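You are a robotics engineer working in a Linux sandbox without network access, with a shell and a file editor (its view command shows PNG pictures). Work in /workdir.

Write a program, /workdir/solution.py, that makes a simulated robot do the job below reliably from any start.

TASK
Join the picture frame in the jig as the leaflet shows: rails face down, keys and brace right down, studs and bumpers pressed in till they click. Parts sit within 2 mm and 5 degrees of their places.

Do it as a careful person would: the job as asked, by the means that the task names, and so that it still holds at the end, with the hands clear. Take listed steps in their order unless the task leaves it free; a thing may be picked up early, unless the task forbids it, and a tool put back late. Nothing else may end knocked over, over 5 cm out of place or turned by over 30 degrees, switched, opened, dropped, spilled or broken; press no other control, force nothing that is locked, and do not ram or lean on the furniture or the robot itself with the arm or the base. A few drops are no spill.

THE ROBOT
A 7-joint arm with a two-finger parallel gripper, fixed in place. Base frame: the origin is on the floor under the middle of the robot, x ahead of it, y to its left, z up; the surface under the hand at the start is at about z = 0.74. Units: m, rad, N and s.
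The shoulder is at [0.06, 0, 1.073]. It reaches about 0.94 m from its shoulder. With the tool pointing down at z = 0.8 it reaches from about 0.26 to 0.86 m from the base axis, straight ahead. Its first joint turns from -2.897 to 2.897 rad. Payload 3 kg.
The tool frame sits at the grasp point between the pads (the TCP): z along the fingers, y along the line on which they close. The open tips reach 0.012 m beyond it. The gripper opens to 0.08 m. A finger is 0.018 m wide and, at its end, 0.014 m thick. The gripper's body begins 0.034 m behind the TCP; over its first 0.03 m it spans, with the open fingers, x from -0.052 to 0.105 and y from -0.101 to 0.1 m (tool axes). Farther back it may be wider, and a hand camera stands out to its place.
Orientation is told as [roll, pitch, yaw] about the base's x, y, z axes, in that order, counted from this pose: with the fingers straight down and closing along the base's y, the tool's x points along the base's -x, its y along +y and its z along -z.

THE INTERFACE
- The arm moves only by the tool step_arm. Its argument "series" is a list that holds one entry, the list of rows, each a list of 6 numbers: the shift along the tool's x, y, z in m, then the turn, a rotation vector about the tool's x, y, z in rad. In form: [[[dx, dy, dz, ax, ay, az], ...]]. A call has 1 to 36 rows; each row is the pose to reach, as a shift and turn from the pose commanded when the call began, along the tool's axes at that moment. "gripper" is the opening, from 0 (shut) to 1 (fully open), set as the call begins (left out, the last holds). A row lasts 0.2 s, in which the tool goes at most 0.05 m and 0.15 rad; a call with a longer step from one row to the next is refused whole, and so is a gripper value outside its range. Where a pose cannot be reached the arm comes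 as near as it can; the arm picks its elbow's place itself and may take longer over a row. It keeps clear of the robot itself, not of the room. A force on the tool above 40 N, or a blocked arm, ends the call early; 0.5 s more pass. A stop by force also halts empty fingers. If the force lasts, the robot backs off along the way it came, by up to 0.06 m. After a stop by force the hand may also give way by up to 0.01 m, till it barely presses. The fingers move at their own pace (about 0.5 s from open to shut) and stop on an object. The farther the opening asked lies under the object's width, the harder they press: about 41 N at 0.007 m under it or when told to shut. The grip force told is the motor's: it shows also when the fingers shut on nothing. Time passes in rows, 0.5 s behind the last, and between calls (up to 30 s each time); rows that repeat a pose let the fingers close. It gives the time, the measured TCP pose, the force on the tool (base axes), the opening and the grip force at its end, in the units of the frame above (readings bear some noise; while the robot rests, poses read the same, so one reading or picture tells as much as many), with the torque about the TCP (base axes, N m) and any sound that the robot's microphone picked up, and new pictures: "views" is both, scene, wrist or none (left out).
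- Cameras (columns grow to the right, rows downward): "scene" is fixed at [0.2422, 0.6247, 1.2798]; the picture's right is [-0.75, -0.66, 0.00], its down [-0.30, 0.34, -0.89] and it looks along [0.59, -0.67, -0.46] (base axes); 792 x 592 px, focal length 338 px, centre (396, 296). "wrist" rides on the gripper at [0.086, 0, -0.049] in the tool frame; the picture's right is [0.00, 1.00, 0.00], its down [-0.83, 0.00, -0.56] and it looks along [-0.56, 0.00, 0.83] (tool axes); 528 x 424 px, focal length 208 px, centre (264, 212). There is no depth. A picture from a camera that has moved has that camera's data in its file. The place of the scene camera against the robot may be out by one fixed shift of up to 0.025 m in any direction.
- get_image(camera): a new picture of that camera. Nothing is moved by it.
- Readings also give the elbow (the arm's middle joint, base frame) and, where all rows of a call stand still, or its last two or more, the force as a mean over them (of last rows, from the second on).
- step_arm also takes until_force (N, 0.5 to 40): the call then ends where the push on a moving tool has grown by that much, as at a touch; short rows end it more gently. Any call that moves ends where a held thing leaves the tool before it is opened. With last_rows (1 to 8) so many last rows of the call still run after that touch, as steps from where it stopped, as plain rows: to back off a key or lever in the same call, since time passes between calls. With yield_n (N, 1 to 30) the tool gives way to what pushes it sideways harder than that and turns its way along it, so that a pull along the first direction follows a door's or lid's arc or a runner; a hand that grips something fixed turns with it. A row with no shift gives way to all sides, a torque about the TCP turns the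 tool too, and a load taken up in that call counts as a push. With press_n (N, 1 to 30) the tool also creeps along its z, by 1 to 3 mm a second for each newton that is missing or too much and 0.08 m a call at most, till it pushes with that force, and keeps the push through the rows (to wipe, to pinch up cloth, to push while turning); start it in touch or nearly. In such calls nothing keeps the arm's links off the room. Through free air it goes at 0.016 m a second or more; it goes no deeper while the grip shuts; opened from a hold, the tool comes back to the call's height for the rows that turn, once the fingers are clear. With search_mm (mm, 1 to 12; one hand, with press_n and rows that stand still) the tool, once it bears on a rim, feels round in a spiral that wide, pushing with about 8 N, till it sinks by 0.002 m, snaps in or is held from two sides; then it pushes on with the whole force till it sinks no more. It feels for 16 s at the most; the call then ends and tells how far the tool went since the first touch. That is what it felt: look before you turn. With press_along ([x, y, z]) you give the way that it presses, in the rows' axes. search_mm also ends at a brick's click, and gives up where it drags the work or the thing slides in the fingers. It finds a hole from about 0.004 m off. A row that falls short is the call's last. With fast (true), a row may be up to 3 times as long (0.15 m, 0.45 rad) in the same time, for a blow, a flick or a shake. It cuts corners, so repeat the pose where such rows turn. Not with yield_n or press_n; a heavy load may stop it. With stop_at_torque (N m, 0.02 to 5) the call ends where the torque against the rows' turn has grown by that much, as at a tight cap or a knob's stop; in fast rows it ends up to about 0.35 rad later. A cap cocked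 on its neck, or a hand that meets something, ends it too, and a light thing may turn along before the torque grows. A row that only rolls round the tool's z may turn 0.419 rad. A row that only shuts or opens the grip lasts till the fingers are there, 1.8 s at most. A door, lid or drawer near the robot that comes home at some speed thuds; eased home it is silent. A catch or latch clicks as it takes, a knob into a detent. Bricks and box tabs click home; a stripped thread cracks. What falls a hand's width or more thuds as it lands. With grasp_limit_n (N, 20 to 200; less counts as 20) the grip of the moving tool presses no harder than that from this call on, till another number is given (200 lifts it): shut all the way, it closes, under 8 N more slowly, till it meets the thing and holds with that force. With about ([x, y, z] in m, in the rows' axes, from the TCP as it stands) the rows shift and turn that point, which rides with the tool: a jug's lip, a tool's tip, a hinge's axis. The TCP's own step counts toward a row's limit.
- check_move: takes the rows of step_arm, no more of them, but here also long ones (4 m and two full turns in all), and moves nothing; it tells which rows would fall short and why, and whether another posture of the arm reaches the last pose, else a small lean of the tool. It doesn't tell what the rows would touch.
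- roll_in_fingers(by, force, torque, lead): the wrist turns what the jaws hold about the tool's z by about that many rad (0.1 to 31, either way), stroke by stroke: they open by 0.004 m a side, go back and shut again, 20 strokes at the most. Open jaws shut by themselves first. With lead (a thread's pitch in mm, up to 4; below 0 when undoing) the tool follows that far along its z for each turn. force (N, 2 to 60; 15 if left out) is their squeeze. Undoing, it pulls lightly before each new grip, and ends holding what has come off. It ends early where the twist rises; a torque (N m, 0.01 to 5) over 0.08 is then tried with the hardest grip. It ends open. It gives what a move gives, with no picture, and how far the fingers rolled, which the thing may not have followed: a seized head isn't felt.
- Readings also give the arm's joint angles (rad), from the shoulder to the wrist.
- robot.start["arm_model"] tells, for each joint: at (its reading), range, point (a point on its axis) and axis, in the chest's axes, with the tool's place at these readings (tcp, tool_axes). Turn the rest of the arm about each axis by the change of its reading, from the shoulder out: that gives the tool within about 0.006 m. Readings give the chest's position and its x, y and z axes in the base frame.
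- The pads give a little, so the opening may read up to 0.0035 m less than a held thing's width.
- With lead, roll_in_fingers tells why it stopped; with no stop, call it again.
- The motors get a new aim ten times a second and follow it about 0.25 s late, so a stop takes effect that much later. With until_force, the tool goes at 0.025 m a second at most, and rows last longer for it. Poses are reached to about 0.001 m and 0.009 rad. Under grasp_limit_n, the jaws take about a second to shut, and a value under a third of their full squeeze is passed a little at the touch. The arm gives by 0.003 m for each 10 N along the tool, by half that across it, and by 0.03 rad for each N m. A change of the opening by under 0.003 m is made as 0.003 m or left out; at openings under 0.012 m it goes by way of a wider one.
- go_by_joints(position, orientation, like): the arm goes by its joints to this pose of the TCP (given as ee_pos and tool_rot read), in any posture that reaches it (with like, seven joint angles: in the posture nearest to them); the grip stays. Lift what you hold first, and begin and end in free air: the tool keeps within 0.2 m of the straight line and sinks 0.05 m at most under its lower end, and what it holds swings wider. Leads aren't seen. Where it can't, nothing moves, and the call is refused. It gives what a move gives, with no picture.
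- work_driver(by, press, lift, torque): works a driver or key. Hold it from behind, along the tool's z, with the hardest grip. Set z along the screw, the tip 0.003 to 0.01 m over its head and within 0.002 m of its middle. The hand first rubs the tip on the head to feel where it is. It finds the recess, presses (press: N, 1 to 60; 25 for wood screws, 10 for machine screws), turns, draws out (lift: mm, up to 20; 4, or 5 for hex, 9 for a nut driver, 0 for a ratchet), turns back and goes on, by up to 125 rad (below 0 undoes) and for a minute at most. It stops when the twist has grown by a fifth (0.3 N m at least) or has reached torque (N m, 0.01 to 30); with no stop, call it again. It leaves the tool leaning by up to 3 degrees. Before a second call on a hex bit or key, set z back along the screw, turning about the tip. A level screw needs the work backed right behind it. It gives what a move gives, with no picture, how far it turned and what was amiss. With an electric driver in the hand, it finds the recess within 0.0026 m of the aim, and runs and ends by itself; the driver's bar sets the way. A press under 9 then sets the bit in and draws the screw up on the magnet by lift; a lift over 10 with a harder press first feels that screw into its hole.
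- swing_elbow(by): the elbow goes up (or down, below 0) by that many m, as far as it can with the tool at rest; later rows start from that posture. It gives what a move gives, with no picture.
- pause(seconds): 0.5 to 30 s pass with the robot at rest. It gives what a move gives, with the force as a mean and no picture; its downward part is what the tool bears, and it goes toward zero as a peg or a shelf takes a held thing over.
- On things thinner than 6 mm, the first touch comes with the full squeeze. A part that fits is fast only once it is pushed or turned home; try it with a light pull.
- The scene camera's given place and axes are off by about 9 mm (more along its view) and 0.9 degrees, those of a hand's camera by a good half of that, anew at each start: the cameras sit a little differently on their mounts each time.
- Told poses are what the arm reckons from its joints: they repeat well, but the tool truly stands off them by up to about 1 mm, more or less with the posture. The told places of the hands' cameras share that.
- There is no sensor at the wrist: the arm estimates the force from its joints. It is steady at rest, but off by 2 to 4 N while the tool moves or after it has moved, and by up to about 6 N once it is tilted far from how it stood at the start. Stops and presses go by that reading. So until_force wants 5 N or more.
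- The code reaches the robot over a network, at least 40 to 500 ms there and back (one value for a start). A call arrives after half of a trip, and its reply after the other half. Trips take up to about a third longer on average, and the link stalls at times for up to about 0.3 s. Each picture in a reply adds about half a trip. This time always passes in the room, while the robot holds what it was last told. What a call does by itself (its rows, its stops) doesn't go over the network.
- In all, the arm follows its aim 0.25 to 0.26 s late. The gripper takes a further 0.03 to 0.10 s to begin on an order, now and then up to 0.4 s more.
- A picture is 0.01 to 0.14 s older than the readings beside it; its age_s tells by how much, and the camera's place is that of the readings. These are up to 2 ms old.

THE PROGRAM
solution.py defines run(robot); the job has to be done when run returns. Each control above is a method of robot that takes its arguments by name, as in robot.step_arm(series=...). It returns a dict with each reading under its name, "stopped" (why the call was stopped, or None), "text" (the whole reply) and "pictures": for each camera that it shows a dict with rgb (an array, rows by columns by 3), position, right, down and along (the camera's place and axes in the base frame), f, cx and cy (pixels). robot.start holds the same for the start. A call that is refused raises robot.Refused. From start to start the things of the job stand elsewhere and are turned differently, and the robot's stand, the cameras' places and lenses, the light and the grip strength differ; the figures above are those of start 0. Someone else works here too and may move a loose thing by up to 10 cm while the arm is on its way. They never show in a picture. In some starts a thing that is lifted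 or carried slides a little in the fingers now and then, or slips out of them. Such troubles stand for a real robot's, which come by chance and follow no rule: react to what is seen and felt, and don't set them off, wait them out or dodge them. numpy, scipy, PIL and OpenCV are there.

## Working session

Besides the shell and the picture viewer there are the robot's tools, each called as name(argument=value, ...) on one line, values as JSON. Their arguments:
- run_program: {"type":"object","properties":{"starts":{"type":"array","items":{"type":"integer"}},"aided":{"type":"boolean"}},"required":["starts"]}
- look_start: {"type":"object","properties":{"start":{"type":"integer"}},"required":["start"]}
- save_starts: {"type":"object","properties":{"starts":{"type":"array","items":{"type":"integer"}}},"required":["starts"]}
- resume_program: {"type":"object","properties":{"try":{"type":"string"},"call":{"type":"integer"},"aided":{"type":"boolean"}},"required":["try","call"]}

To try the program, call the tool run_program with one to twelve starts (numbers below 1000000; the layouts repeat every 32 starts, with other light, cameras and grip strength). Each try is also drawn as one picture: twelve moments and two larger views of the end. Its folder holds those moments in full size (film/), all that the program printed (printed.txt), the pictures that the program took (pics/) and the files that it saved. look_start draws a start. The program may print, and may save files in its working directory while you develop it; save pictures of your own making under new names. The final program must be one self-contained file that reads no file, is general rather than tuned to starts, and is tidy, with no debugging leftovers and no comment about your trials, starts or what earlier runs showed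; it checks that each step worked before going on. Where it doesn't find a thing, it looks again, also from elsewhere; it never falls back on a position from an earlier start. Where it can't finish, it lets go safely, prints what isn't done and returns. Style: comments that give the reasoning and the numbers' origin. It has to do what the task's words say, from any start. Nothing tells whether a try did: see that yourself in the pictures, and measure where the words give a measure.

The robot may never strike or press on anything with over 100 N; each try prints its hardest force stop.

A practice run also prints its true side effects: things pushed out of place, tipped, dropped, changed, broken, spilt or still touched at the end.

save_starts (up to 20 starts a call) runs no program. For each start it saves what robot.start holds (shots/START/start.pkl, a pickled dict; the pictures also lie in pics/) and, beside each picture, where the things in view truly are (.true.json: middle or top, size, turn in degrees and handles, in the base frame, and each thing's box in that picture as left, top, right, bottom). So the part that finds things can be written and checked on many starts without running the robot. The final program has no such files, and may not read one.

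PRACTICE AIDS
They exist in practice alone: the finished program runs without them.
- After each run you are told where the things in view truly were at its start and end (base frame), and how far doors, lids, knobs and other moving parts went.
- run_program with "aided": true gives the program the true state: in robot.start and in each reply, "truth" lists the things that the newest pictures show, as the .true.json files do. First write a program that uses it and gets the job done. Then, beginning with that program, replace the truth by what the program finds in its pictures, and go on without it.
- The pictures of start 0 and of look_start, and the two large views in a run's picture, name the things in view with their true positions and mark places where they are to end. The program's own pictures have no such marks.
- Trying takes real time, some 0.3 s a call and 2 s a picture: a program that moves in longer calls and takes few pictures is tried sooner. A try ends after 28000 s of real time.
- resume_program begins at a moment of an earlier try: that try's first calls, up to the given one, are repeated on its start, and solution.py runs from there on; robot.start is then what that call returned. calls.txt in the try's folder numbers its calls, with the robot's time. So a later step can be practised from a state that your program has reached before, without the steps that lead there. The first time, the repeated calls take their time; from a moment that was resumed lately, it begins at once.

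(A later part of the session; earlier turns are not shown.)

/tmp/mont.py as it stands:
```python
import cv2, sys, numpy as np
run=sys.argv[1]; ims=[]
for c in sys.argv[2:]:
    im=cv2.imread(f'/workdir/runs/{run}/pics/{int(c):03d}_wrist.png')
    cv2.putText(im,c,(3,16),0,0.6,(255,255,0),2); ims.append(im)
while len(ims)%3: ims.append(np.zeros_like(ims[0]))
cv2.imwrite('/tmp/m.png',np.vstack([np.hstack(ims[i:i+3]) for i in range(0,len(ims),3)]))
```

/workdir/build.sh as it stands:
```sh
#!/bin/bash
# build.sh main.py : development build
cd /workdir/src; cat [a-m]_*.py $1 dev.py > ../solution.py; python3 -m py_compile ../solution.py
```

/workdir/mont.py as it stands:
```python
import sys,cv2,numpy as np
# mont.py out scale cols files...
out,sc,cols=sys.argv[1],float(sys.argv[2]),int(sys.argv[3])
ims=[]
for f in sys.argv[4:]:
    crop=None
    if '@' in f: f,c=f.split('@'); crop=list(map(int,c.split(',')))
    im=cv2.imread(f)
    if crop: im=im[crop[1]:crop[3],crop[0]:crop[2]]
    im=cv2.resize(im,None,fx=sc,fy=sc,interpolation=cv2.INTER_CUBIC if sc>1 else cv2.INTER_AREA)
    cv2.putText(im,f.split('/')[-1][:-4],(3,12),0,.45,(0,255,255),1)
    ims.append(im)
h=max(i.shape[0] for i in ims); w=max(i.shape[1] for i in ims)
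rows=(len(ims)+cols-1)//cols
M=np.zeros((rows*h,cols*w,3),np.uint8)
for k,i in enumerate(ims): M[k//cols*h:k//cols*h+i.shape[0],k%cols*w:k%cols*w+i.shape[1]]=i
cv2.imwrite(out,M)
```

```bash
cd /workdir && cat src/g_job.py
```

```text
# ---------------------------------------------------------------- the job

# Camera places (x, y) from which the board and the table around it are seen.
SURVEY = [(300, 40), (300, -150), (200, -260), (-200, -260), (-330, -140), (-330, 20)]
WIDE_SURVEY = [(0, -40), (450, -60), (450, -260), (0, -330), (-480, -260), (-480, -40),
               (170, 60), (-170, 60)]
TRIES = 14          # for each seat; turning a part over takes two or three


class Job:
    def __init__(self, robot):
        self.arm = Arm(robot)
        self.jig, self.seats, self.loose = Part("jig", np.eye(4), fixed=True), all_seats(), []
        self.lost_at = None     # where a part was last known to be
        self.taken_at = None    # the tool's pose as it closed on the held part
        self.taken_for = None   # the seat that the held part is meant for
        self.blocked = []       # holds on the way to which the fingers met something
        self.wary = False       # the hand has run into something, so it goes by feel for now
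        self.phantoms = []      # small parts that were seen from afar, but were not there to be taken

    # ------------------------------------------------------------ moving about

    def seated(self):
        return [seat.part for seat in self.seats if seat.part]

    def things(self, but=None):
        return [part for part in [self.jig] + self.seated() + self.loose if part is not but]

    def outline(self, opening):
        """Points over the hand and what it holds, in the tool's frame."""
        arm = self.arm
        finger = FINGER[::3] + (0, max(arm.opening, opening or 0) / 2, 0)
        load = [apply(arm.load[1], arm.load[0].points)] if arm.load else []
        return np.vstack([HAND_BODY, finger, finger * (1, -1, 1)] + load)

    def go(self, goal, opening=None, **options):
        """Up, across and down, no higher than it takes to pass over everything, so that a part
        that slips has little way to fall."""
        arm, relief, points = self.arm, Relief(self.things()), self.outline(opening)
        here = arm.tool
        if near_leaflet(apply(goal, points), 0):
            raise Mishap("the leaflet is in the way")
        if self.wary:
            options["until_force"] = 15
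        # A long way also clears whatever may have been put on the board unseen.
        floor = 28 if apart(here, goal) > 25 else TABLE_Z
        for height in range(int(min(here[2, 3], goal[2, 3])), 240, 6):
            ends = [raised(T, max(height - T[2, 3], 0)) for T in (here, goal)]
            sweep = np.vstack([apply(T, points) for T in ends[:1] + arm.line(*ends, 8.0, 0.06)])
            if sweep[:, 2].min() > floor and relief.clears(sweep, 5, 5) and not near_leaflet(sweep, 0):
                break
        way = [T for T, end in zip(ends, (here, goal)) if T[2, 3] > end[2, 3] + 1]
        # A move that begins under load ends off by as much as the arm gave, so it is repeated.
        for goals in (way + [goal], [goal]):
            arrived = arm.move(*goals, opening=opening, **options)
            self.check_load()
            if not arrived:
                self.wary = True
                break
            if np.linalg.norm((arm.tool - goal)[:3, 3]) < 4:
                return
        raise Mishap(f"the arm fell short ({arm.stopped})")

    def look_down(self, point, height, yaw, opening=None):
        """A view from `height` above a point, or from as much higher as the hand needs."""
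        arm, relief, outline = self.arm, Relief(self.things()), self.outline(opening)

        def placed(yaw):
            x, y = point[:2] - 8 * np.array([np.cos(yaw), np.sin(yaw)])
            return arm.camera_at(x, y, point[2] + height, yaw)

        tool = placed(yaw)
        # What is out of reach is seen aslant, and then has to lie between the fingers.
        if apart(tool @ arm.mount, pose(*point)) > 0.6 * height:
            tool = placed(arm.bearing(point))
        # What lies at the leaflet's foot is seen with the hand turned toward the robot.
        if near_leaflet(apply(tool, outline), 40):
            tool = placed(arm.bearing(point) + PI)
        points = apply(tool, outline)
        lift = np.max(relief.height(points, 5) + 6 - points[:, 2], initial=0)
        while near_leaflet(points + lift * UP, 40):
            lift += 5
        self.go(raised(tool, lift), opening, look=True)
        return arm.view()

    def feel(self, goal, force, step=2.0):
        """Goes slowly toward a pose till the push grows by `force`, which has to be 5 or more to
        stand out from the reading's drift.  Returns how far above the pose the tool has stopped."""
        self.arm.move(goal, step=step, until_force=force)
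        self.check_load()
        return self.arm.tool[2, 3] - goal[2, 3]

    def check_load(self):
        arm = self.arm
        # No part is as thin as 4.
        if arm.load and ("left the tool" in arm.stopped or arm.opening < 4):
            self.lost_at, arm.load = apply(arm.tool @ arm.load[1], arm.load[0].middle), None
            raise Mishap("the part slipped out of the fingers")

    def rise(self):
        """Goes up clear of everything, empty-handed, and sets the elbow right."""
        arm = self.arm
        if arm.tool[2, 3] < 70:
            arm.move(raised(arm.tool, 80 - arm.tool[2, 3]))
        x, y = arm.tool[:2, 3]
        if arm.elbow_astray():
            self.go(hand(np.clip(x, -300, 300), np.clip(y, -60, 0), 150, arm.bearing((x, y))))
            arm.raise_elbow()

    # ------------------------------------------------------------ finding

    def missing(self):
        """The names of the parts that are still needed and whose places are unknown."""
        names = [seat.name for seat in self.seats if not seat.part]
        for part in self.loose:
            if part.name in names:
                names.remove(part.name)
        return names

    def look_round(self, places):
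        """Views from 270 up, where a key still spans some 15 pixels."""
        views = []
        for x, y in places:
            self.go(self.arm.camera_at(x, y, 270, PI / 2, 0.25), 80, look=True)
            views.append(self.arm.view())
        return views

    def survey(self, views, fallen=True, lenient=False):
        self.loose += find_bars(views, self.missing(), self.things(), fallen)
        self.loose += find_small(views, self.missing(), self.things(), self.phantoms, lenient)

    def get_bearings(self):
        """Finds the jig, the board and the parts."""
        arm = self.arm
        # A right fit explains nine tenths of the edges; one that sits on wrong edges, about half.
        for least in (0.85, 0.8, 0.75, 0.7):
            find_jig(arm)
            arm.raise_elbow()
            if calibrate(arm, least):
                break
        else:
            raise Stuck("the jig's corners are not to be made out")
        save_state(self)  #D
        views = self.look_round(SURVEY)
        board = find_board(views)
        # The board's far edges are good to some 7 mm only, so a small difference means nothing.
        if np.hypot(*board[:2, 3]) < 14 and abs(heading(board)) < 0.035:
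            self.survey(views, fallen=False)
        else:
            arm.base = inv(board) @ arm.base
            self.shift_jig(inv(board))
            save_state(self)  #D

    def shift_jig(self, T):
        change = T @ inv(self.jig.pose)
        for thing in [self.jig] + self.seats + self.seated():
            thing.pose = change @ thing.pose

    def check_jig(self, view):
        """The jig is loose too: if its corners are not where they were, it is looked for."""
        T, found = fit_jig(self.jig.pose, view, self.seated())
        # A single view from the moving hand is good to some 2 mm.
        if found is None or (found > 0.5 and apart(T, self.jig.pose) < 2.6):
            return
        for shift in (0, 100, -100):
            view = self.look_down(self.jig.middle + (shift, -80, 0), 240, PI / 2)
            score, T = match_corners(view, (-350, -300, 350, 300), 0, 2.0)
            T, found = fit_jig(T, view, self.seated())
            if score > 0.3 and found and found > 0.5:
                if apart(T, self.jig.pose) < 1.5 and abs(heading(inv(T) @ self.jig.pose)) < 0.012:
                    return
                self.shift_jig(T)
                raise Mishap("the jig has moved")
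        raise Stuck("the jig is no longer to be seen")

    def find(self, seat):
        """The loose parts for a seat, the nearest first.  One that got lost is looked for at once, as it
        may lie in the way: first round where it was, then everywhere."""
        def parts():
            return [part for part in self.loose if part.name == seat.name]

        if self.lost_at is not None:
            (x, y, _), self.lost_at = self.lost_at, None
            # Its like nearby, known only from afar, would be taken for it; they are found anew too.
            self.loose = [part for part in self.loose if part.seen_close or part not in parts()
                          or np.hypot(*(part.middle[:2] - (x, y))) > 120]
            views = self.look_round([(x, min(y, 60) - 70), (x + 30, min(y, 60) + 20)])
            # The bars around may have been knocked aside, or so far that they have to be found anew.
            for bar in list(self.loose):
                if bar.shape.long and np.hypot(*(bar.middle[:2] - (x, y))) < 180:
                    seen = locate_bar([bar.name], *bar.middle[:2], heading(bar.pose), views,
                                      Relief([self.jig]), 14, bar.pose)
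                    note("refresh", bar.name, bar.middle, seen.middle, seen.score)  #D
                    if seen.score > 0.55:
                        bar.pose = seen.pose
                    elif seen.score < 0.25:
                        self.loose.remove(bar)
            self.survey(views)
            if not parts() and np.hypot(*(seat.spot[:2] - (x, y))) < 30 and seat.tries % 3:
                # Stuck halfway into its seat, a part shows only in a close look.
                self.loose.append(Part(seat.name, raised(seat.pose, 8)))
        if not parts():
            # It may have been mistaken for another part, now and then even in a close look.
            self.loose = [part for part in self.loose if part.seen_close and seat.tries % 3]
            self.survey(self.look_round(SURVEY))
        if not parts():
            self.survey(self.look_round(WIDE_SURVEY), lenient=True)
        if not parts():
            self.phantoms = []
            raise Mishap(f"no {seat.name} is to be seen")
        return sorted(parts(), key=lambda part: apart(part.pose, seat.pose))

    def relocate(self, part, views, reach):
        """Corrects a loose part's pose from close views; one that is gone is forgotten."""
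        x, y, _ = part.middle
        relief = Relief([thing for thing in self.things(part) if thing.shape.long])
        # Parts that look alike from afar are told apart now.
        alike = next((names for names in (LONG_RAILS, ("key", "stud")) if part.name in names), [part.name])
        names = [name for name in alike if any(seat.name == name and not seat.part for seat in self.seats)]
        if part.shape.long:
            seen = locate_bar(names, x, y, heading(part.pose), views, relief, reach, part.pose)
        else:
            seen = locate_small(names, x, y, views, relief, reach, part)
        note("relocate", part.name, part.middle, "->", seen.name, seen.middle, np.degrees(heading(seen.pose)), "up %.3f" % seen.pose[2, 2], seen.score)  #D
        # A part in full view scores about 0.7, and bare ground 0.1.  Brass blurs its own edges.
        if seen.score < (0.3 if seen.name == "stud" else 0.42):
            self.loose.remove(part)
            self.lost_at = part.middle
            self.phantoms += [part] * (not part.shape.long)
            raise Mishap(f"the {part.name} is not where it was")
        name = part.name
        for other in self.loose:
            if other.name == seen.name != name and name in LONG_RAILS:
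                other.name, other.shape = name, part.shape
        vars(part).update(vars(seen), seen_close=True)
        # Two parts in one place are one part that was found twice.
        self.loose = [other for other in self.loose if other is part or not overlap(part, other)]
        if seen.name != name:
            raise Mishap(f"what looked like a {name} is a {seen.name}")

    # ------------------------------------------------------------ taking and holding

    def choose_hold(self, part, seat):
        """The best hold on a part, or None, and whether it leads straight to the seat."""
        planner = Planner(self.arm, self.things(part), self.blocked)
        hold = planner.direct(part, seat)
        direct = hold is not None
        if not direct and not planner.topple(part):
            hold = planner.indirect(part)
        if hold: note("hold", part.name, "direct" if direct else "indirect", twist(hold.held)[:3], "yaw", np.degrees(self.arm.wrist_yaw(hold.tool)), "tilt", np.degrees(np.arcsin(hold.tool[2, 0])), "open", hold.opening, "cost", hold.cost)  #D
        return hold, direct

    def drag_free(self, part):
        """Tips over a part that can't be taken as it lies, or draws it away from its neighbours."""
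        arm, planner = self.arm, Planner(self.arm, self.things(part))
        plan = planner.topple(part) or planner.drag(part)
        if plan:
            tool, shift = plan
            note("drag", part.name, tool[:3, 3], shift)  #D
            self.go(raised(tool, 15), 0)
            if self.feel(raised(tool, -4), 5, 1.5) > 0.5:
                # The rubber tips grip better than the board does.
                steps = np.linspace(0, 1, int(np.linalg.norm(shift) / 3) + 2)
                arm.run([pose(*s * shift) @ arm.tool for s in steps], press_n=6, until_force=15)
            arm.move(raised(arm.tool, 30), step=10)
        self.blocked, self.lost_at = [], part.middle
        self.loose.remove(part)
        if not plan:
            # What seems to be in the way may not be there, so the whole spot is looked at afresh.
            self.loose = [other for other in self.loose if np.linalg.norm(other.middle - part.middle) > 60]
            self.phantoms += [part] * (not part.shape.long)
            raise Mishap(f"there is no room or reach for taking the {part.name}")

    def take(self, parts, seat):
        """Picks up one of some parts, or sets one free.  Returns whether the hand now holds a
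        part that can go straight to the seat."""
        arm = self.arm
        for part in parts:
            if hold := self.choose_hold(part, seat)[0]:
                break
        else:
            part = parts[seat.tries % len(parts)]
        top = np.r_[part.middle[:2], apply(part.pose, part.shape.vertices)[:, 2].max()]
        # Long parts are seen from higher up and from over their end, to get them in whole.
        yaw, long = yaw_of(hold.tool) if hold else arm.bearing(top), part.shape.long
        back = (part.shape.high[0] - 22) * long * np.array([np.cos(yaw), np.sin(yaw), 0])
< truncated lines 289-326 >
....width < 2 if hold.sure else 9 < arm.opening < hold.width + 2):
            self.let_go(hold.opening)
            raise Mishap(f"the fingers missed the {part.name}")
        # Closing has centred and squared the part; the rest follows from the hand's true pose.
        off = twist(inv(arm.tool) @ hold.tool) * (1, 0, 1, 0, 1, 0)
        arm.load, self.taken_at = (part.shape, untwist(off) @ hold.held), arm.tool
        self.loose.remove(part)

    def let_go(self, opening):
        """Opens just so far, as the neighbours are close, and draws the fingers up."""
        arm = self.arm
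        arm.load = None
        arm.move(arm.tool, opening=opening, rest=3)
        arm.move(raised(arm.tool, 25), step=10)

    def check_hold(self, name, view):
        """Sees whether the held part has slid between the pads, and if so where it is now."""
        shape, held = self.arm.load
        T = locate_held(name, held, view)
        change = twist(pose(z=-5) @ T @ inv(held) @ pose(z=5))  #D
        note("in hand", name, 1.0, change[:3], np.degrees(change[3:]), true_hold(self.arm, name))  #D
        self.arm.load = shape, T

    def lay_down(self):
        """Lays the held part on free board, so that it can be taken afresh."""
        arm, held, seat = self.arm, self.arm.load[1], self.taken_for
        stop = Planner(arm, self.things()).rest_stop(seat.name, held, arm.opening, seat, arm.tool[:2, 3])
        tool, laid = stop or (self.taken_at, self.taken_at @ held)
        note("lay down", seat.name, stop is not None, tool[:3, 3], np.degrees(arm.wrist_yaw(tool)), np.degrees(np.arcsin(tool[2, 0])))  #D
        self.go(raised(tool, 12))
        self.feel(raised(tool, -0.3), 6, 1.5)
        self.let_go(arm.opening + (14 if stop else 6))
        self.loose.append(Part(seat.name, laid))

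    # ------------------------------------------------------------ fitting

    def orient(self, seat):
        """Chooses among the ways in which a symmetric part can go into its seat."""
        arm, (shape, held) = self.arm, self.arm.load
        # A part that sits deeper in the fingers than planned is let go a little higher.
        target = raised(seat.entry, 2.2)
        way = Planner(arm, self.things()).delivery(seat.name, held, arm.opening + 1, target)
        if way is None:
            raise Mishap(f"held so, the {seat.name} can't be brought to its place")
        arm.load = shape, held @ inv(way[1])

    def aim(self, target, proud):
        """The tool's pose that brings the held part `proud` mm over a place."""
        return raised(target, proud) @ inv(self.arm.load[1])

    def hover(self, target, proud):
        """Brings the held part exactly over a place.  The joints stick within a millimetre of
        their aim, so the move is repeated with what is left of the error."""
        arm, goal, corners = self.arm, self.aim(target, proud), self.arm.load[0].vertices
        self.go(raised(goal, 6))
        for lift in (2.5, 0, 0, 0, 0):
            arm.move(raised(goal, lift), step=2, rest=1)
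            self.check_load()
            error = apply(arm.tool @ arm.load[1], corners) - apply(target, corners)
            note("  hover", lift, np.hypot(*error.T[:2]).max())  #D
            if not lift and np.hypot(*error.T[:2]).max() < 0.35:
                break

    def measure_rails(self, view, near):
        """Corrects the poses of the seated rails from their edges near a point."""
        self.check_jig(view)
        for seat in self.seats[:4]:
            shape, T = seat.part.shape, seat.part.pose
            close = np.linalg.norm(apply(T, shape.points) - near, axis=1) < 45
            # Two mitres meet in one line, which tells nothing of either.
            x, y = np.abs(shape.points[:, 0]), shape.points[:, 1]
            close &= np.abs(x + y + 13.5 - shape.high[0]) > 0.5
            # The wider search is for a rail that has been pushed about in the jig.
            fits = [fit_edges(shape, T, [view], (0.8, 0.8, 0.02, 1e-4, 1e-4, 0.003), reaches, select=close)
                    for reaches in ((3, 2, 1.5), (7, 4, 2, 1.5))]
            T, found, count = max(fits, key=lambda fit: round(fit[1], 1))
            if count > 8:  #D
                note("  rail", seat.name, twist(inv(seat.pose) @ T)[:2], 1e3 * twist(inv(seat.pose) @ T)[5], found, count)  #D
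            if count > 8 and found > 0.5:
                seat.part.pose = T
            elif count > 15 and found < 0.3:
                raise Mishap(f"the {seat.name} is not to be made out in the jig")

    def place_of(self, seat):
        """A seat as it truly lies, from the rails that form it."""
        if seat.name == "brace":
            near, far = (apply(rail.part.pose, (0, 7, 0)) for rail in self.seats[:2])
            return flat(*(near + far)[:2] / 2, FRAME_Z, np.arctan2(*(far - near)[1::-1]))
        rails = [rail for rail in self.seats[:4] if np.min(np.linalg.norm(
            apply(rail.pose, rail.part.shape.points)[:, :2] - seat.pose[:2, 3], axis=1)) < 8]
        moved = [twist(inv(seat.pose) @ rail.part.pose @ inv(rail.pose) @ seat.pose) for rail in rails]
        note("  place", *[m[:2] for m in moved])  #D
        return seat.pose @ untwist(np.mean(moved, 0) * (1, 1, 0, 0, 0, 1))

    def fit_rail(self, seat):
        """Sets a rail down in the jig.  It is carried 27 over its place, its own height and 6 more."""
        arm = self.arm
        self.go(self.aim(seat.pose, 27), look=True)
        self.check_hold(seat.name, arm.view())
        self.check_jig(arm.view())
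        # A short rail comes down outside its place, clear of the mitres, to just over the jig's
        # corners.  Sliding inward, its mitres then set the long rails right.
        outside = seat.pose @ pose(y=-4 if seat.name == "short rail" else 0)
        self.go(self.aim(outside, 27), rest=1)
        if self.feel(self.aim(outside, 11.5), 8) < 2:
            self.feel(self.aim(seat.pose, 11.5), 10, 1.0)
            self.feel(self.aim(seat.pose, -1.5), 10, 1.5)
        note("rail at", twist(inv(seat.pose) @ arm.tool @ arm.load[1]), arm.reply["contact_force"])  #D
        if (arm.tool @ arm.load[1])[2, 3] > FRAME_Z + seat.proud:
            raise Mishap(f"the {seat.name} caught on its way down")
        self.let_go(arm.opening + 8)

    def search_in(self, entry):
        """Lowers a small part into its hole, feeling round for it if need be.  Returns how far
        above `entry` the tool has stayed."""
        arm = self.arm
        if self.feel(entry, 7, 1.0) > 1.5:
            arm.run([arm.tool] * 3, press_n=8, search_mm=3, press_along=(-arm.tool[2, :3]).tolist())
            self.check_load()
            note("searched", arm.tool[2, 3] - entry[2, 3], (arm.tool - entry)[:2, 3], arm.stopped[:40])  #D
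        return arm.tool[2, 3] - entry[2, 3]

    def ease_in(self, entry):
        """The same for the brace, which has to enter two pockets at once.

        The pads keep it level against some 0.25 N m only.  The 8 N of the robot's own search
        would tip one end in and wedge it, so it is rubbed round with half of that.
        """
        arm, count = self.arm, np.arange(97)
        push = float(np.clip(arm.reply["contact_force"][2] + 3.5, 2, 8))
        # A spiral out to 2.5 mm whose turns lie 0.5 mm apart, less than the play in the pockets.
        spiral = 0.25 * np.sqrt(count) * np.exp(3.2j * np.sqrt(count))
        left = self.feel(entry, 5, 1.0)
        for first in range(0, 96, 12):
            # On top of the rails it is 12 mm above `entry`.
            if left < 8:
                break
            steps = spiral[first + 1:first + 13] - spiral[first]
            arm.run([pose(step.real, step.imag) @ arm.tool for step in steps], press_n=push,
                    press_along=(-arm.tool[2, :3]).tolist())
            self.check_load()
            left = arm.tool[2, 3] - entry[2, 3]
            note("searched", left, (arm.tool - entry)[:2, 3])  #D
        return self.feel(raised(arm.tool, -left), 7, 1.0) if 1.5 < left < 8 else left

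    def fit_inlay(self, seat):
        """Sets a key, the brace, a stud or a bumper well into its place and lets it go."""
        arm, depth = self.arm, 9 if SHAPES[seat.name].round else 14
        if seat.name == "brace":
            self.go(self.aim(seat.pose, depth + 12), look=True)
            view = arm.view()
        else:
            view = self.look_down(seat.spot, 85, yaw_of(self.aim(seat.pose, 0)))
            self.measure_rails(view, seat.spot)
            if seat.tries > 1 and sits(seat, view):
                seat.in_doubt = True
                raise Mishap(f"there is a {seat.name} in that place already")
        self.check_hold(seat.name, view)
        target = self.place_of(seat)
        self.hover(target, depth + 1.5)
        entry = self.aim(target, seat.proud)
        if seat.name != "brace":
            tips = entry[2, 3] - tip_drop(np.arcsin(entry[2, 0]))
            entry = raised(entry, np.clip(FRAME_Z + 1 - tips, 0, 2.2))
        left = self.ease_in(entry) if seat.name == "brace" else self.search_in(entry)
        note("left", seat.name, left, twist(inv(entry) @ arm.tool)[:2], true_hold(self.arm, seat.name))  #D
        if left > 1.5:
            arm.move(raised(arm.tool, 20), step=5, look=True)
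            self.check_load()
            self.check_hold(seat.name, arm.view())
            raise Mishap(f"the {seat.name} did not find its way in")
        self.let_go(arm.opening + 6)

    def press(self, seat):
        """Presses a part home with the shut fingertips, a stud or bumper till it clicks.
        Returns whether it is down."""
        arm, clicks = self.arm, SHAPES[seat.name].round
        tool = hand(*seat.spot[:2], seat.pose[2, 3] + TIP, heading(self.jig.pose) + PI / 2)
        self.go(raised(tool, seat.proud + 11), 0)
        height = self.feel(raised(tool, -3), 6, 1.5) - 3
        note("touch", height)  #D
        # Higher up lies something that is not in its place; lower down the place is empty.
        if not -2.2 < height < seat.proud + 4:
            return False
        # Pressing straight down, the arm also pushes away from its base with a third of the force,
        # which would shift the rails in the jig and twist the keys.  A lean of 10 degrees cancels that.
        bearing = arm.bearing(seat.spot)
        along = -np.array([0.18 * np.cos(bearing), 0.18 * np.sin(bearing), 0.984]) @ tool[:3, :3]
        # Push fits take up to 30 N.  The told height is good to half a millimetre, so the harder
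        # press is for what is surely proud.
        for force in (24, 30, 30) if clicks else (15, 30):
            if not arm.clicked if clicks else height > (0.3 if force < 20 else 0.7):
                arm.run([arm.tool] * 10, press_n=force, press_along=along.tolist())
                height = arm.tool[2, 3] - tool[2, 3]
                note("pressed", force, height, arm.reply["contact_force"], arm.clicked)  #D
        arm.move(raised(arm.tool, 30), step=6)
        return height < (1.6 if clicks and arm.clicked else 1)

    def look_at_seat(self, seat):
        return self.look_down(seat.spot, 100, heading(self.jig.pose) + PI / 2, 80)

    def fill(self, seat):
        """One try at getting a part into its seat."""
        arm = self.arm
        again, seat.in_doubt = seat.in_doubt and sits(seat, self.look_at_seat(seat)), False
        if not again:
            parts = self.find(seat)
            if seat.name == "brace":
                for spot in apply(seat.pose, [(-65, 0, 0), (65, 0, 0)]):
                    self.measure_rails(self.look_down(spot, 85, heading(seat.pose), 80), spot)
            if not self.take(parts, seat):
                return
            self.orient(seat)
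            arm.clicked = False
            (self.fit_rail if "rail" in seat.name else self.fit_inlay)(seat)
        seat.part, spot = Part(seat.name, seat.pose, fixed=True), seat.spot
        try:
            down, view = self.press(seat), self.look_at_seat(seat)
            self.check_jig(view)
            if not (sits(seat, view) and down):
                raise Mishap(f"the {seat.name} does not sit right")
        except Mishap:
            seat.part, seat.in_doubt, self.lost_at = None, not again, spot
            raise
        self.lost_at, self.blocked, self.phantoms, self.wary = None, [], [], False

    def inspect(self):
        """Looks over the whole frame, and closely at what seems amiss.  A seat whose part has
        gone counts as empty again."""
        views = [self.look_down(apply(self.jig.pose, (x, -65, FRAME_Z)), 150,
                                heading(self.jig.pose) + PI / 2, 80) for x in (-55, 55)]
        self.check_jig(views[1])
        for seat in self.seats:
            if seat.part and not sits(seat, views[int(apply(inv(self.jig.pose), seat.spot)[0] > 0)]):
                if not sits(seat, self.look_at_seat(seat)):
                    seat.part, self.lost_at = None, seat.spot
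                    raise Mishap(f"the {seat.name} is no longer in its place")

    def work(self):
        """Fills the seats in their order, trying again after each mishap."""
        arm, ready = self.arm, False
        ready = resumed(self)  #D
        for _ in range(80):
            seat = next((seat for seat in self.seats if not seat.part), None)
            try:
                if seat:
                    seat.tries += 1
                    if seat.tries > TRIES:
                        raise Stuck(f"the {seat.name} would not go in")
                if not ready:
                    self.get_bearings()
                    ready = True
                checkpoint(self)  #D
                if arm.load:
                    self.lay_down()
                self.rise()
                # Repeated trouble may come from a part that was fitted before.
                if not seat or seat.tries % 4 == 0:
                    self.inspect()
                if not seat:
                    return
                self.fill(seat)
            # A fit that breaks down on a poor picture is also mended by another look.
            except (Mishap, ValueError, cv2.error) as mishap:
                note("MISHAP", mishap, "" if isinstance(mishap, Mishap) else _tb.format_exc())  #D
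                print(f"Trying again: {mishap}.")
        raise Stuck("too much has gone wrong")

    def withdraw(self):
        """Sets down what is held and takes the hand away."""
        arm = self.arm
        if arm.load:
            self.go(raised(self.taken_at, 12))
            self.feel(self.taken_at, 6)
            self.let_go(arm.opening + 6)
        arm.move(raised(arm.tool, max(150 - arm.tool[2, 3], 1)))


def run(robot):
    job = Job(robot)
    try:
        job.work()
    except (Stuck, Mishap) as trouble:
        print(f"Giving up: {trouble}.  Not done:", ", ".join(s.name for s in job.seats if not s.part))
    try:
        job.withdraw()
    except Mishap as mishap:
        print(f"The hand could not withdraw: {mishap}.")
```

```bash
cd /workdir && python3 /tmp/mont.py 040_start164 209 210 211 212 213 219 221 232 235 && sed -n 285,330p src/g_job.py
```

```text
        top = np.r_[part.middle[:2], apply(part.pose, part.shape.vertices)[:, 2].max()]
        # Long parts are seen from higher up and from over their end, to get them in whole.
        yaw, long = yaw_of(hold.tool) if hold else arm.bearing(top), part.shape.long
        back = (part.shape.high[0] - 22) * long * np.array([np.cos(yaw), np.sin(yaw), 0])
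        views = [self.look_down(top - back, 150 if long else 95, yaw, 80)]
        self.relocate(part, views, 8)
        hold, direct = self.choose_hold(part, seat)
        # The last look is from right over the hold.  A pin that points at the camera hardly shows,
        # so if that look says that the part is another way up, one more has to bear it out.
        while hold and len(views) < 4:
            upright = part.pose[2, 2]
            self.go(raised(hold.tool, 30), look=True)
            views.append(arm.view())
            self.relocate(part, views, 3)
            hold, direct = self.choose_hold(part, seat)
            if not part.shape.round or abs(part.pose[2, 2] - upright) < 0.3:
                break
        if hold is None:
            self.drag_free(part)
            return False
        self.grip(part, hold, top[2])
        self.taken_for = seat
        arm.move(raised(arm.tool, 12), step=6, look=direct)
        self.check_load()
        if direct:
            self.check_hold(part.name, arm.view())
        return direct

    def grip(self, part, hold, top):
        """Comes down round a part whose highest point is at `top`, and closes on it."""
        arm = self.arm
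        above = raised(hold.tool, top + 6 + tip_drop(0.6) - hold.tool[2, 3])
        arm.move(arm.tool, opening=hold.opening)
        self.go(above, rest=1)
        if self.feel(hold.tool, 8, 2.5) > 2.5:
            self.blocked.append(hold.tool)
            arm.move(above)
            raise Mishap(f"the fingers met something beside the {part.name}")
        arm.move(arm.tool, opening=0, rest=3)
        note("grip", arm.opening, hold.width, arm.reply["gripper_force"], twist(inv(hold.tool) @ arm.tool))  #D
        # The pads give, so the opening may read up to 3.5 under the part's width.
        if not (-4.5 < arm.opening - hold.width < 2 if hold.sure else 9 < arm.opening < hold.width + 2):
            self.let_go(hold.opening)
            raise Mishap(f"the fingers missed the {part.name}")
        # Closing has centred and squared the part; the rest follows from the hand's true pose.
        off = twist(inv(arm.tool) @ hold.tool) * (1, 0, 1, 0, 1, 0)
```

View /tmp/m.png

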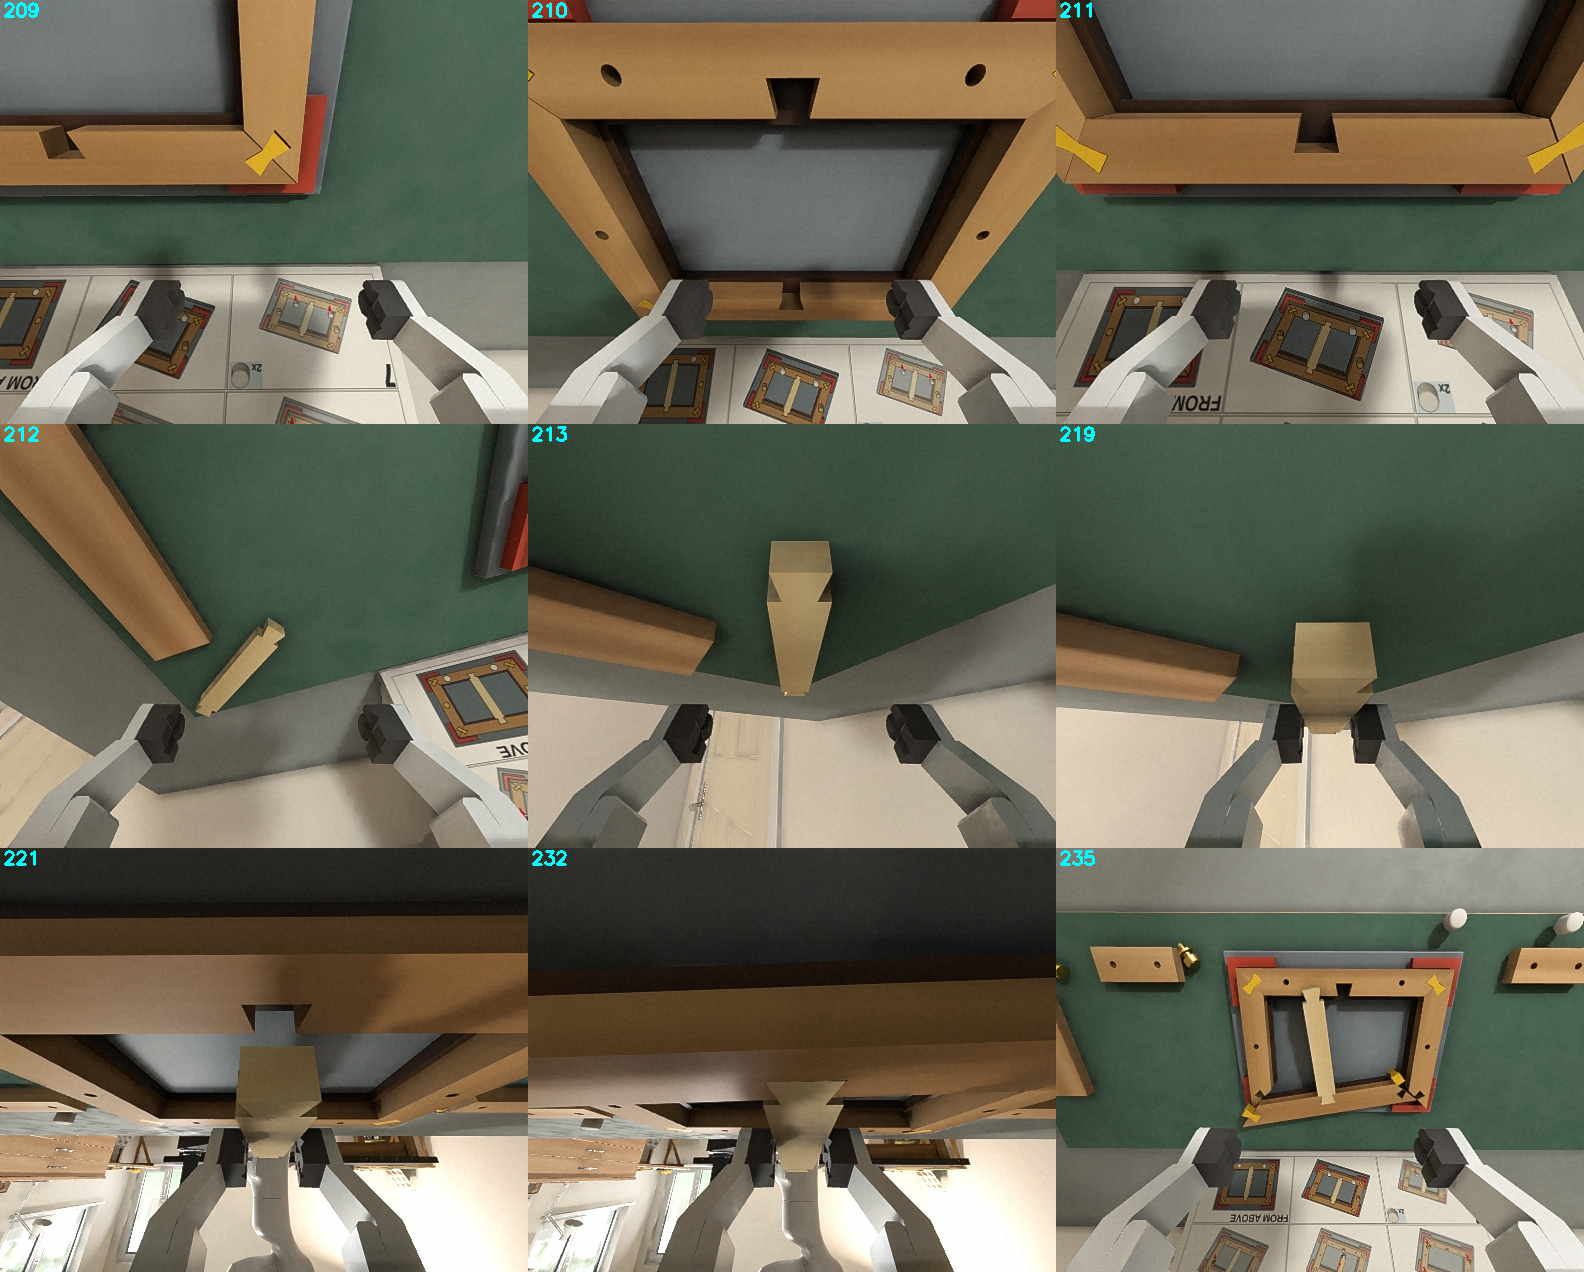

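```bash
cd /workdir && cp solution.py solution_final_v2.py && ./build.sh && cat src/f_plan.py
```

```text
# ---------------------------------------------------------------- choosing a hold

class Seat:
    """Where a part belongs.  It is let go `proud` mm above that, and then pressed home."""

    def __init__(self, name, T, proud):
        self.name, self.pose, self.proud = name, T, proud
        self.part, self.tries = None, 0
        self.in_doubt = False       # a part was let go here, but not found to sit right

    @property
    def entry(self):
        return raised(self.pose, self.proud)

    @property
    def spot(self):
        return np.r_[self.pose[:2, 3], FRAME_Z]


def all_seats():
    """The seats in the leaflet's order; the rail with two holes lies toward the reader.

    The frame measures 230 x 170, and the middles of the rails' backs lie 13.5 inside that.
    A stud stands 16 over the frame and a bumper 11.6.  Keys are let go with 8 still out, as the
    fingers hold their top 6.5.
    """
    return ([Seat("bottom rail", flat(0, -71.5, FRAME_Z, 0), 6),
             Seat("plain rail", flat(0, 71.5, FRAME_Z, PI), 6)]
            + [Seat("short rail", flat(101.5 * side, 0, FRAME_Z, side * PI / 2), 6) for side in (-1, 1)]
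            + [Seat("key", flat(99 * x, 69 * y, FRAME_Z, -x * y * PI / 4), 8) for x, y in CORNER_SIGNS]
            + [Seat("brace", flat(0, 0, FRAME_Z, PI / 2), 2)]
            + [Seat("stud", flat(101.5 * side, 0, FRAME_Z + 16, 0), 4) for side in (-1, 1)]
            + [Seat("bumper", flat(62 * side, -71.5, FRAME_Z + 11.6, 0), 4) for side in (-1, 1)])


def sits(seat, view):
    """Whether a view shows the seat's part in its place."""
    def shown(material, points):
        uv = view.project(apply(seat.pose, points) + shifts_within(3, 0.5)[:, None])
        u, v = np.int32(uv.clip(0, view.size - 1)).T
        return view.colour(material)[v, u].mean(0)

    shape = SHAPES[seat.name]
    if seat.name == "key":
        # Only its top shows: yellow there, and not in the notches at its waist.
        score = np.max(shown("yellow", [(x, y, 0) for x in (-8, -5, 5, 8) for y in (-2.5, 2.5)])
                       - shown("yellow", [(x, y, 0) for x in (-2, 2) for y in (-6, 6)]))
        note("SEATED", seat.name, np.zeros(3), score)  #D
        return score > 0.7
    if shape.long:
        # Its neighbours hide its sides, so it is told by the outline of its top.
        spread = (1.5, 1.5, 0.1, 1e-4, 1e-4, 0.01)
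        T, score, _ = fit_edges(shape, seat.pose, [view], spread, (6, 3, 2, 1.5))
        score *= shown("wood", [(x, y, 0) for x in (-40, -25, 25, 40) for y in (-6, 6)]).max()
    else:
        part = best_fit([(seat.name, seat.pose)], [view], 3)
        T, score = part.pose, part.score
    off = twist(inv(seat.pose) @ T)
    note("SEATED", seat.name, off[:3], np.degrees(off[3:]), score)  #D
    return score > 0.35 and np.hypot(*off[:2]) < 3.5 and abs(off[5]) < 0.06


def symmetries(name):
    """The turns that leave a part looking the same."""
    if SHAPES[name].round:
        return [flat(0, 0, 0, k * PI / 12) for k in range(24)]
    if "rail" in name:
        return [np.eye(4)]
    return [over @ flat(0, 0, 0, turn) for turn in (0, PI)
            for over in (np.eye(4), pose(z=-14, turn=(PI, 0, 0)))]


class Hold:
    """A pose of the tool for taking a part, with the opening on the way down.  One that is not
    `sure` may turn the part as the fingers close, and serves only to lay it elsewhere."""

    def __init__(self, part, tool, width, cost, sure):
        self.tool, self.width, self.cost, self.sure, self.opening = tool, width, cost, sure, None
        self.held = inv(tool) @ part.pose


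def tip_drop(tilt):
    """How far the fingers' lowest corner lies under the TCP."""
    return TIP * np.cos(tilt) + 9 * abs(np.sin(tilt))


def bar_holds(part):
    """Across a rail or the brace; off-centre, tilted or rolled only for room or reach."""
    brace, half = part.name == "brace", part.shape.high[0]
    # T lies in the middle of whichever side is on top.
    quarters = rolled(np.round(np.arctan2(*part.pose[2, 1:3]) / (PI / 2)) * PI / 2)
    _, y, z = apply(quarters, part.shape.vertices).T
    y, width = y[z > z.max() - 10], np.ptp(y[z > z.max() - 10])
    T = part.pose @ inv(quarters) @ pose(0, y.min() + width / 2, z.max())
    # Depth, roll and cost.  The brace is held shallow so that it can enter its pockets while held.
    grips = [(6.5, 0, 0), (11, 0, 0.5)] if brace else [(11, 0, 0), (7, 0, 3)]
    # Rolled against the bar, the fingers may reach down only so far as to stay over its underside.
    for roll in (0.14, 0.2, 0.26, -0.14, -0.2, -0.26):
        grips.append((min(11, np.ptp(z) - 1.3 - (width / 2 + 18) * abs(roll)), roll, 4 + 15 * abs(roll)))
    # One that leans on something may also be pinched from straight above, which turns it upright.
    if abs(T[2, 1]) > 0.2:
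        grips += [(depth, -np.arcsin(T[2, 1]), 9) for depth in (14, 10)]
    for offset in np.arange(-70, 71, 10):
        # The pads stay clear of the mitres and of the pocket in the middle of a long rail.
        if abs(offset) > half - (30 if brace else 40) or (half > 100 and abs(offset) < 16):
            continue
        tilts = (0, 0.25, -0.25, 0.5, -0.45, 0.7)
        for yaw, tilt, (depth, roll, extra) in itertools.product((0, PI), tilts, grips):
            if not roll or abs(tilt) < 0.3:
                tool = pose(offset, 0, -depth, (roll, 0, 0)) @ hand(0, 0, tip_drop(tilt), yaw, tilt)
                yield Hold(part, T @ tool, width, abs(offset) / 40 + 5 * abs(tilt) + extra, not roll)


def small_holds(part, ground):
    """Holds on a key, stud or bumper.  One that lies is taken with the hand tilted by about
    45 degrees, so that tilting the other way brings it upright."""
    T, shape = part.pose, part.shape
    points, axis = apply(T, shape.vertices), T[:3, 2]
    standing, low = abs(axis[2]) > 0.7, max(points[:, 2].min(), ground) + 1.5
    # Each way of closing the fingers, and whether it leaves the part's pose in them certain.
    if standing and shape.round:
        ways = [(k * PI / 12, True) for k in range(12)]
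        low = max(low, points[:, 2].max() - 9) if axis[2] > 0 else low
    elif standing:
        ways = [(heading(T) + turn, turn == 0) for turn in (0, 0.3, -0.3, PI / 2)]
        low = points[:, 2].max() - 6.5
    else:
        across = np.arctan2(axis[1], axis[0]) + PI / 2
        ways = [(across + turn, turn == 0) for turn in np.arange(12) * PI / 12]
    for (way, sure), flip in itertools.product(ways, (-PI / 2, PI / 2)):
        closing, along = (np.array([np.cos(a), np.sin(a)]) for a in (way, way + flip))
        span = points[:, :2] @ closing
        # A part that is propped up gets turned, unless the pads meet it squarely.
        sure &= abs(closing @ axis[:2]) < 0.1 if shape.round else np.abs(closing @ T[:2, :2]).max() > 0.99
        grips = [(tilt, 0) for tilt in (0, 0.35, -0.35, -0.52, 0.6, 0.79, 0.87)]
        for tilt, offset in (grips if sure else grips[:3]) + [(0, d) for d in (3, -3, 6, -6)]:
            aim = part.middle
            if shape.round and not standing and abs(closing @ axis[:2]) < 0.7:
                # With a tilt it is held near its top, so that the pin stands out beyond the pads.
                aim = apply(T, (0, 0, -2 if abs(tilt) > 0.5 else -7))
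            tool = hand(0, 0, low + tip_drop(tilt), way + flip, tilt)
            tool[:2, 3] = ((span.max() + span.min()) / 2 * closing + (aim[:2] @ along + offset) * along
                           - 3.3 * tool[:2, 2])
            cost = abs(offset) / 3 + abs(tilt) * (0.5 if sure and axis[2] < 0.7 else 6)
            if not sure:
                cost += 1 + np.ptp(span) / 10 + 3 * abs(np.sin(2 * (way - ways[0][0])))
            yield Hold(part, tool, np.ptp(span), cost, sure and not offset)


class Planner:
    """Finds poses of the hand that touch nothing and that the arm reaches."""

    def __init__(self, arm, others, blocked=()):
        self.arm, self.others, self.relief, self.blocked = arm, others, Relief(others), blocked

    def has_failed(self, tool):
        """Whether the fingers have met something unseen in about this pose."""
        return any(apart(tool, T) < 8 and abs(tool[:3, 1] @ T[:3, 1]) > 0.97 for T in self.blocked)

    def strain(self, tool):
        """A cost for poses that are near the arm's limits or near the leaflet, which may shift."""
        return (3 * ramp(self.arm.stretch(tool), STRETCH - 16, STRETCH)
                + 0.15 * abs(self.arm.wrist_yaw(tool) - 0.3)
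                + 1.5 * near_leaflet(apply(tool, HAND_BODY), 100))

    def picks(self, part):
        """The holds for which there is room, the best first."""
        relief, found = Relief(self.others + [part]), []
        ground = min(self.relief.height(part.middle), part.middle[2] - 5)
        for hold in bar_holds(part) if part.shape.long else small_holds(part, ground):
            if (self.arm.stretch(hold.tool) > STRETCH or self.has_failed(hold.tool)
                    or not self.relief.room(hold.tool, hold.width + 1)):
                continue
            # The opening that keeps the fingers farthest from both the part and its neighbours.
            room, play = max((relief.room(hold.tool, hold.width + 2 * p), p) for p in (2, 3, 4.5, 7))
            if room:
                hold.opening = hold.width + 2 * play
                hold.cost += 4 / room + self.strain(hold.tool)
                found.append(hold)
        return sorted(found, key=lambda hold: hold.cost)

    def delivery(self, name, held, width, target):
        """The best (cost, symmetry) for bringing a held part to a target, or None."""
        options = []
        for symmetry in symmetries(name):
            tool = target @ symmetry @ inv(held)
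            # Tilted by 60 degrees at most, with both fingers level.
            if tool[2, 2] < -0.48 and abs(tool[2, 1]) < 0.15:
                room = self.relief.room(tool, width + 6)
                if room:
                    # Tilted toward the robot or sideways, the wrist stays well bent.
                    bearing = self.arm.bearing(tool[:3, 3])
                    outward = tool[:2, 2] @ (np.cos(bearing), np.sin(bearing))
                    cost = 2 / room + self.strain(tool) + 3 * max(outward, 0) + 2 * (1 + tool[2, 2])
                    options.append((cost, tool, symmetry))
        for cost, tool, symmetry in sorted(options, key=lambda option: option[0]):
            if self.arm.reaches(tool):
                return cost, symmetry
        return None

    def direct(self, part, seat):
        """The best hold with which a part can go straight to its seat, or None."""
        best, least = None, np.inf
        for hold in self.picks(part):
            if hold.cost > least:
                break
            way = hold.sure and self.delivery(part.name, hold.held, hold.width, seat.entry)
            if way and hold.cost + way[0] < least and self.arm.reaches(hold.tool):
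                best, least = hold, hold.cost + way[0]
        return best

    def settled_tilt(self, name, held):
        """The hand's tilt at which a held part is nearest to a way of resting, and how far off
        that is: flat, or for studs and bumpers lying or on their pins."""
        def off(tilt):
            along, _, upright = np.clip((hand(0, 0, 0, 0, tilt) @ held)[2, :3], -1, 1)
            if SHAPES[name].long:
                return np.arcsin(abs(along))
            if SHAPES[name].round:
                return min(np.arcsin(abs(upright)), np.arccos(upright) + 0.04)
            return np.arccos(abs(upright))

        # Near the ground the camera allows 30 degrees one way, and the body 50 the other.
        tilt = min(np.arange(-26, 44) * 0.02, key=lambda tilt: off(tilt) + 0.1 * abs(tilt))
        return tilt, off(tilt)

    def rest_stop(self, name, held, width, seat, near):
        """A pose of the tool for laying a held part on free board, from where it can go on."""
        tilt, shape = self.settled_tilt(name, held)[0], SHAPES[name]
        # Beside the jig, or else on the table in front of the board.
        spots = [(side * x, y) for side in (-1, 1) for x in (200, 250, 300, 350) for y in (-20, 30, 80)]
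        spots += [(x, -230) for x in (-250, -150, 0, 150, 250)]
        spots.sort(key=lambda spot: np.hypot(*(spot - near)) + 300 * (spot[1] < -99))
        # What has failed a few times would fail again, so then other spots and headings come first.
        change = seat.tries // 4
        for x, y in np.roll(spots, -change, 0):
            ground = self.relief.height(np.array([x, y]))
            if ground > 0 or self.relief.height(np.array([x, y]), 28) > ground:
                continue
            for yaw in sorted(np.arange(8) * PI / 4, key=lambda a: abs(wrap(a - (1 + change) * PI / 2))):
                tool = hand(0, 0, 0, yaw, tilt)
                points = apply(tool @ held, shape.vertices)
                z = ground + max(0.3 - points[:, 2].min(), 1.5 + tip_drop(tilt))
                tool[:3, 3] = *((x, y) - apply(tool @ held, shape.middle)[:2]), z
                T = tool @ held
                if shape.round and T[2, 2] < 0.9:
                    laid = resting(name, x, y, ground, np.arctan2(-T[1, 2], -T[0, 2]), LYING)
                elif shape.long and abs(T[2, 1]) > 0.7:
                    laid = resting(name, x, y, ground, heading(T), rolled(np.sign(T[2, 1]) * PI / 2))
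                else:
                    laid = resting(name, x, y, ground, heading(T), UPRIGHT)
                under, part = self.relief.height(apply(laid, shape.points), 5), Part(name, laid)
                if (np.all(under == ground) and self.relief.room(tool, width + 14) >= 3
                        and self.arm.reaches(tool) and (self.topple(part) or self.direct(part, seat))):
                    return tool, laid
        return None

    def indirect(self, part):
        """The best hold for first laying a part down elsewhere or another way up, or None."""
        holds = self.picks(part)
        for hold in holds:
            hold.cost += 6 * self.settled_tilt(part.name, hold.held)[1]
        for hold in sorted(holds, key=lambda hold: hold.cost):
            if self.arm.reaches(hold.tool):
                return hold
        return None

    def draws(self, tool, path):
        """Whether the shut fingers can follow a path of shifts."""
        free = all(self.relief.room(pose(*shift) @ tool, 0) for shift in (0 * UP, *path))
        return free and self.arm.reaches(tool)

    def topple(self, part):
        """How to tip a bar that lies on its side onto its face, given as by `drag`, or None."""
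        shape, T = part.shape, part.pose
        if not shape.long or abs(T[2, 1]) < 0.7:
            return None
        points = apply(T, shape.points)
        top = points[np.abs(shape.points[:, 0]) < 45]
        top = top[top[:, 2] > top[:, 2].max() - 1.5]
        for side in (-1, 1) if part.name == "brace" else (-1,):
            way = side * np.r_[T[:2, 2], 0] / np.hypot(*T[:2, 2])
            path = np.arange(5, 51, 5)[:, None] * way
            swept = points + path[:, None]
            if np.any(self.relief.height(swept) > swept[..., 2] + 3) or near_leaflet(swept[-1], 0):
                continue
            # Pressed in its middle it would only slide, so the tips bear on its last 4.5 mm only.
            spot = part.middle + way * np.max((top - part.middle) @ way + 4.5)
            for turn in (0, PI):
                tool = hand(*spot[:2], top[:, 2].max() + TIP, np.arctan2(way[1], way[0]) + turn)
                if self.draws(tool, path):
                    return tool, path[-1]
        return None

    def drag(self, part):
        """How to draw a part along under the shut fingertips, to where there is room beside it:
        the tool's first pose and the shift, or None.  Loose neighbours may give way."""
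        shape, T, fixed = part.shape, part.pose, Relief([other for other in self.others if other.fixed])
        points, level = apply(T, shape.points), flat(*part.middle, heading(T))
        near = points[np.hypot(*(points - part.middle).T[:2]) < 25]
        top = near[near[:, 2] > near[:, 2].max() - 0.5].mean(0)
        # Pairs of places for the two fingers.
        beside = (np.c_[np.linspace(-0.5, 0.5, 6) * shape.high[0], np.full(6, 26)] if shape.long
                  else circle(20, 12)[:6])
        pairs = np.array([apply(level, np.c_[beside * sign, np.zeros(6)]) for sign in
                          ((1, 1), (1, -1) if shape.long else (-1, -1))])
        distances, options = (15, 30, 50, 80) if shape.long else (25,), []
        for distance, angle in itertools.product(distances, np.arange(16) * PI / 8):
            way = flat(0, 0, 0, heading(T) + angle)[:3, 0]
            path = np.arange(5, distance + 1, 5)[:, None] * way
            swept, end = points + path[:, None], part.middle + path[-1]
            # Beyond the board the table's edge is not far.
            strays = fixed.height(end) < 0 and np.hypot(*end[:2]) > np.hypot(*part.middle[:2])
            if strays or np.any(fixed.height(swept) > swept[..., 2] + 3) or near_leaflet(swept[-1], 0):
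                continue
            free = np.mean(np.all(self.relief.height(pairs + path[-1], 9) < top[2] - 9, 0))
            pushed = np.mean(self.relief.height(swept) > swept[..., 2] + 2)
            cost = distance / 400 - min(free, 0.5) + 4 * pushed
            # A rail on its side must not be tipped onto its back.
            cost += 2 * max(way @ T[:3, 2], 0) * (shape.long and abs(T[2, 1]) > 0.7)
            options.append((cost, path))
        sides = np.vstack([(0, 0), circle(7, 8)])
        for _, path in sorted(options, key=lambda option: option[0]):
            for side, yaw in itertools.product(sides, np.arange(-2, 3) * PI / 4):
                tool = hand(*top[:2] + side, top[2] + TIP, self.arm.bearing(top) + yaw)
                if self.draws(tool, path):
                    return tool, path[-1]
        return None
```

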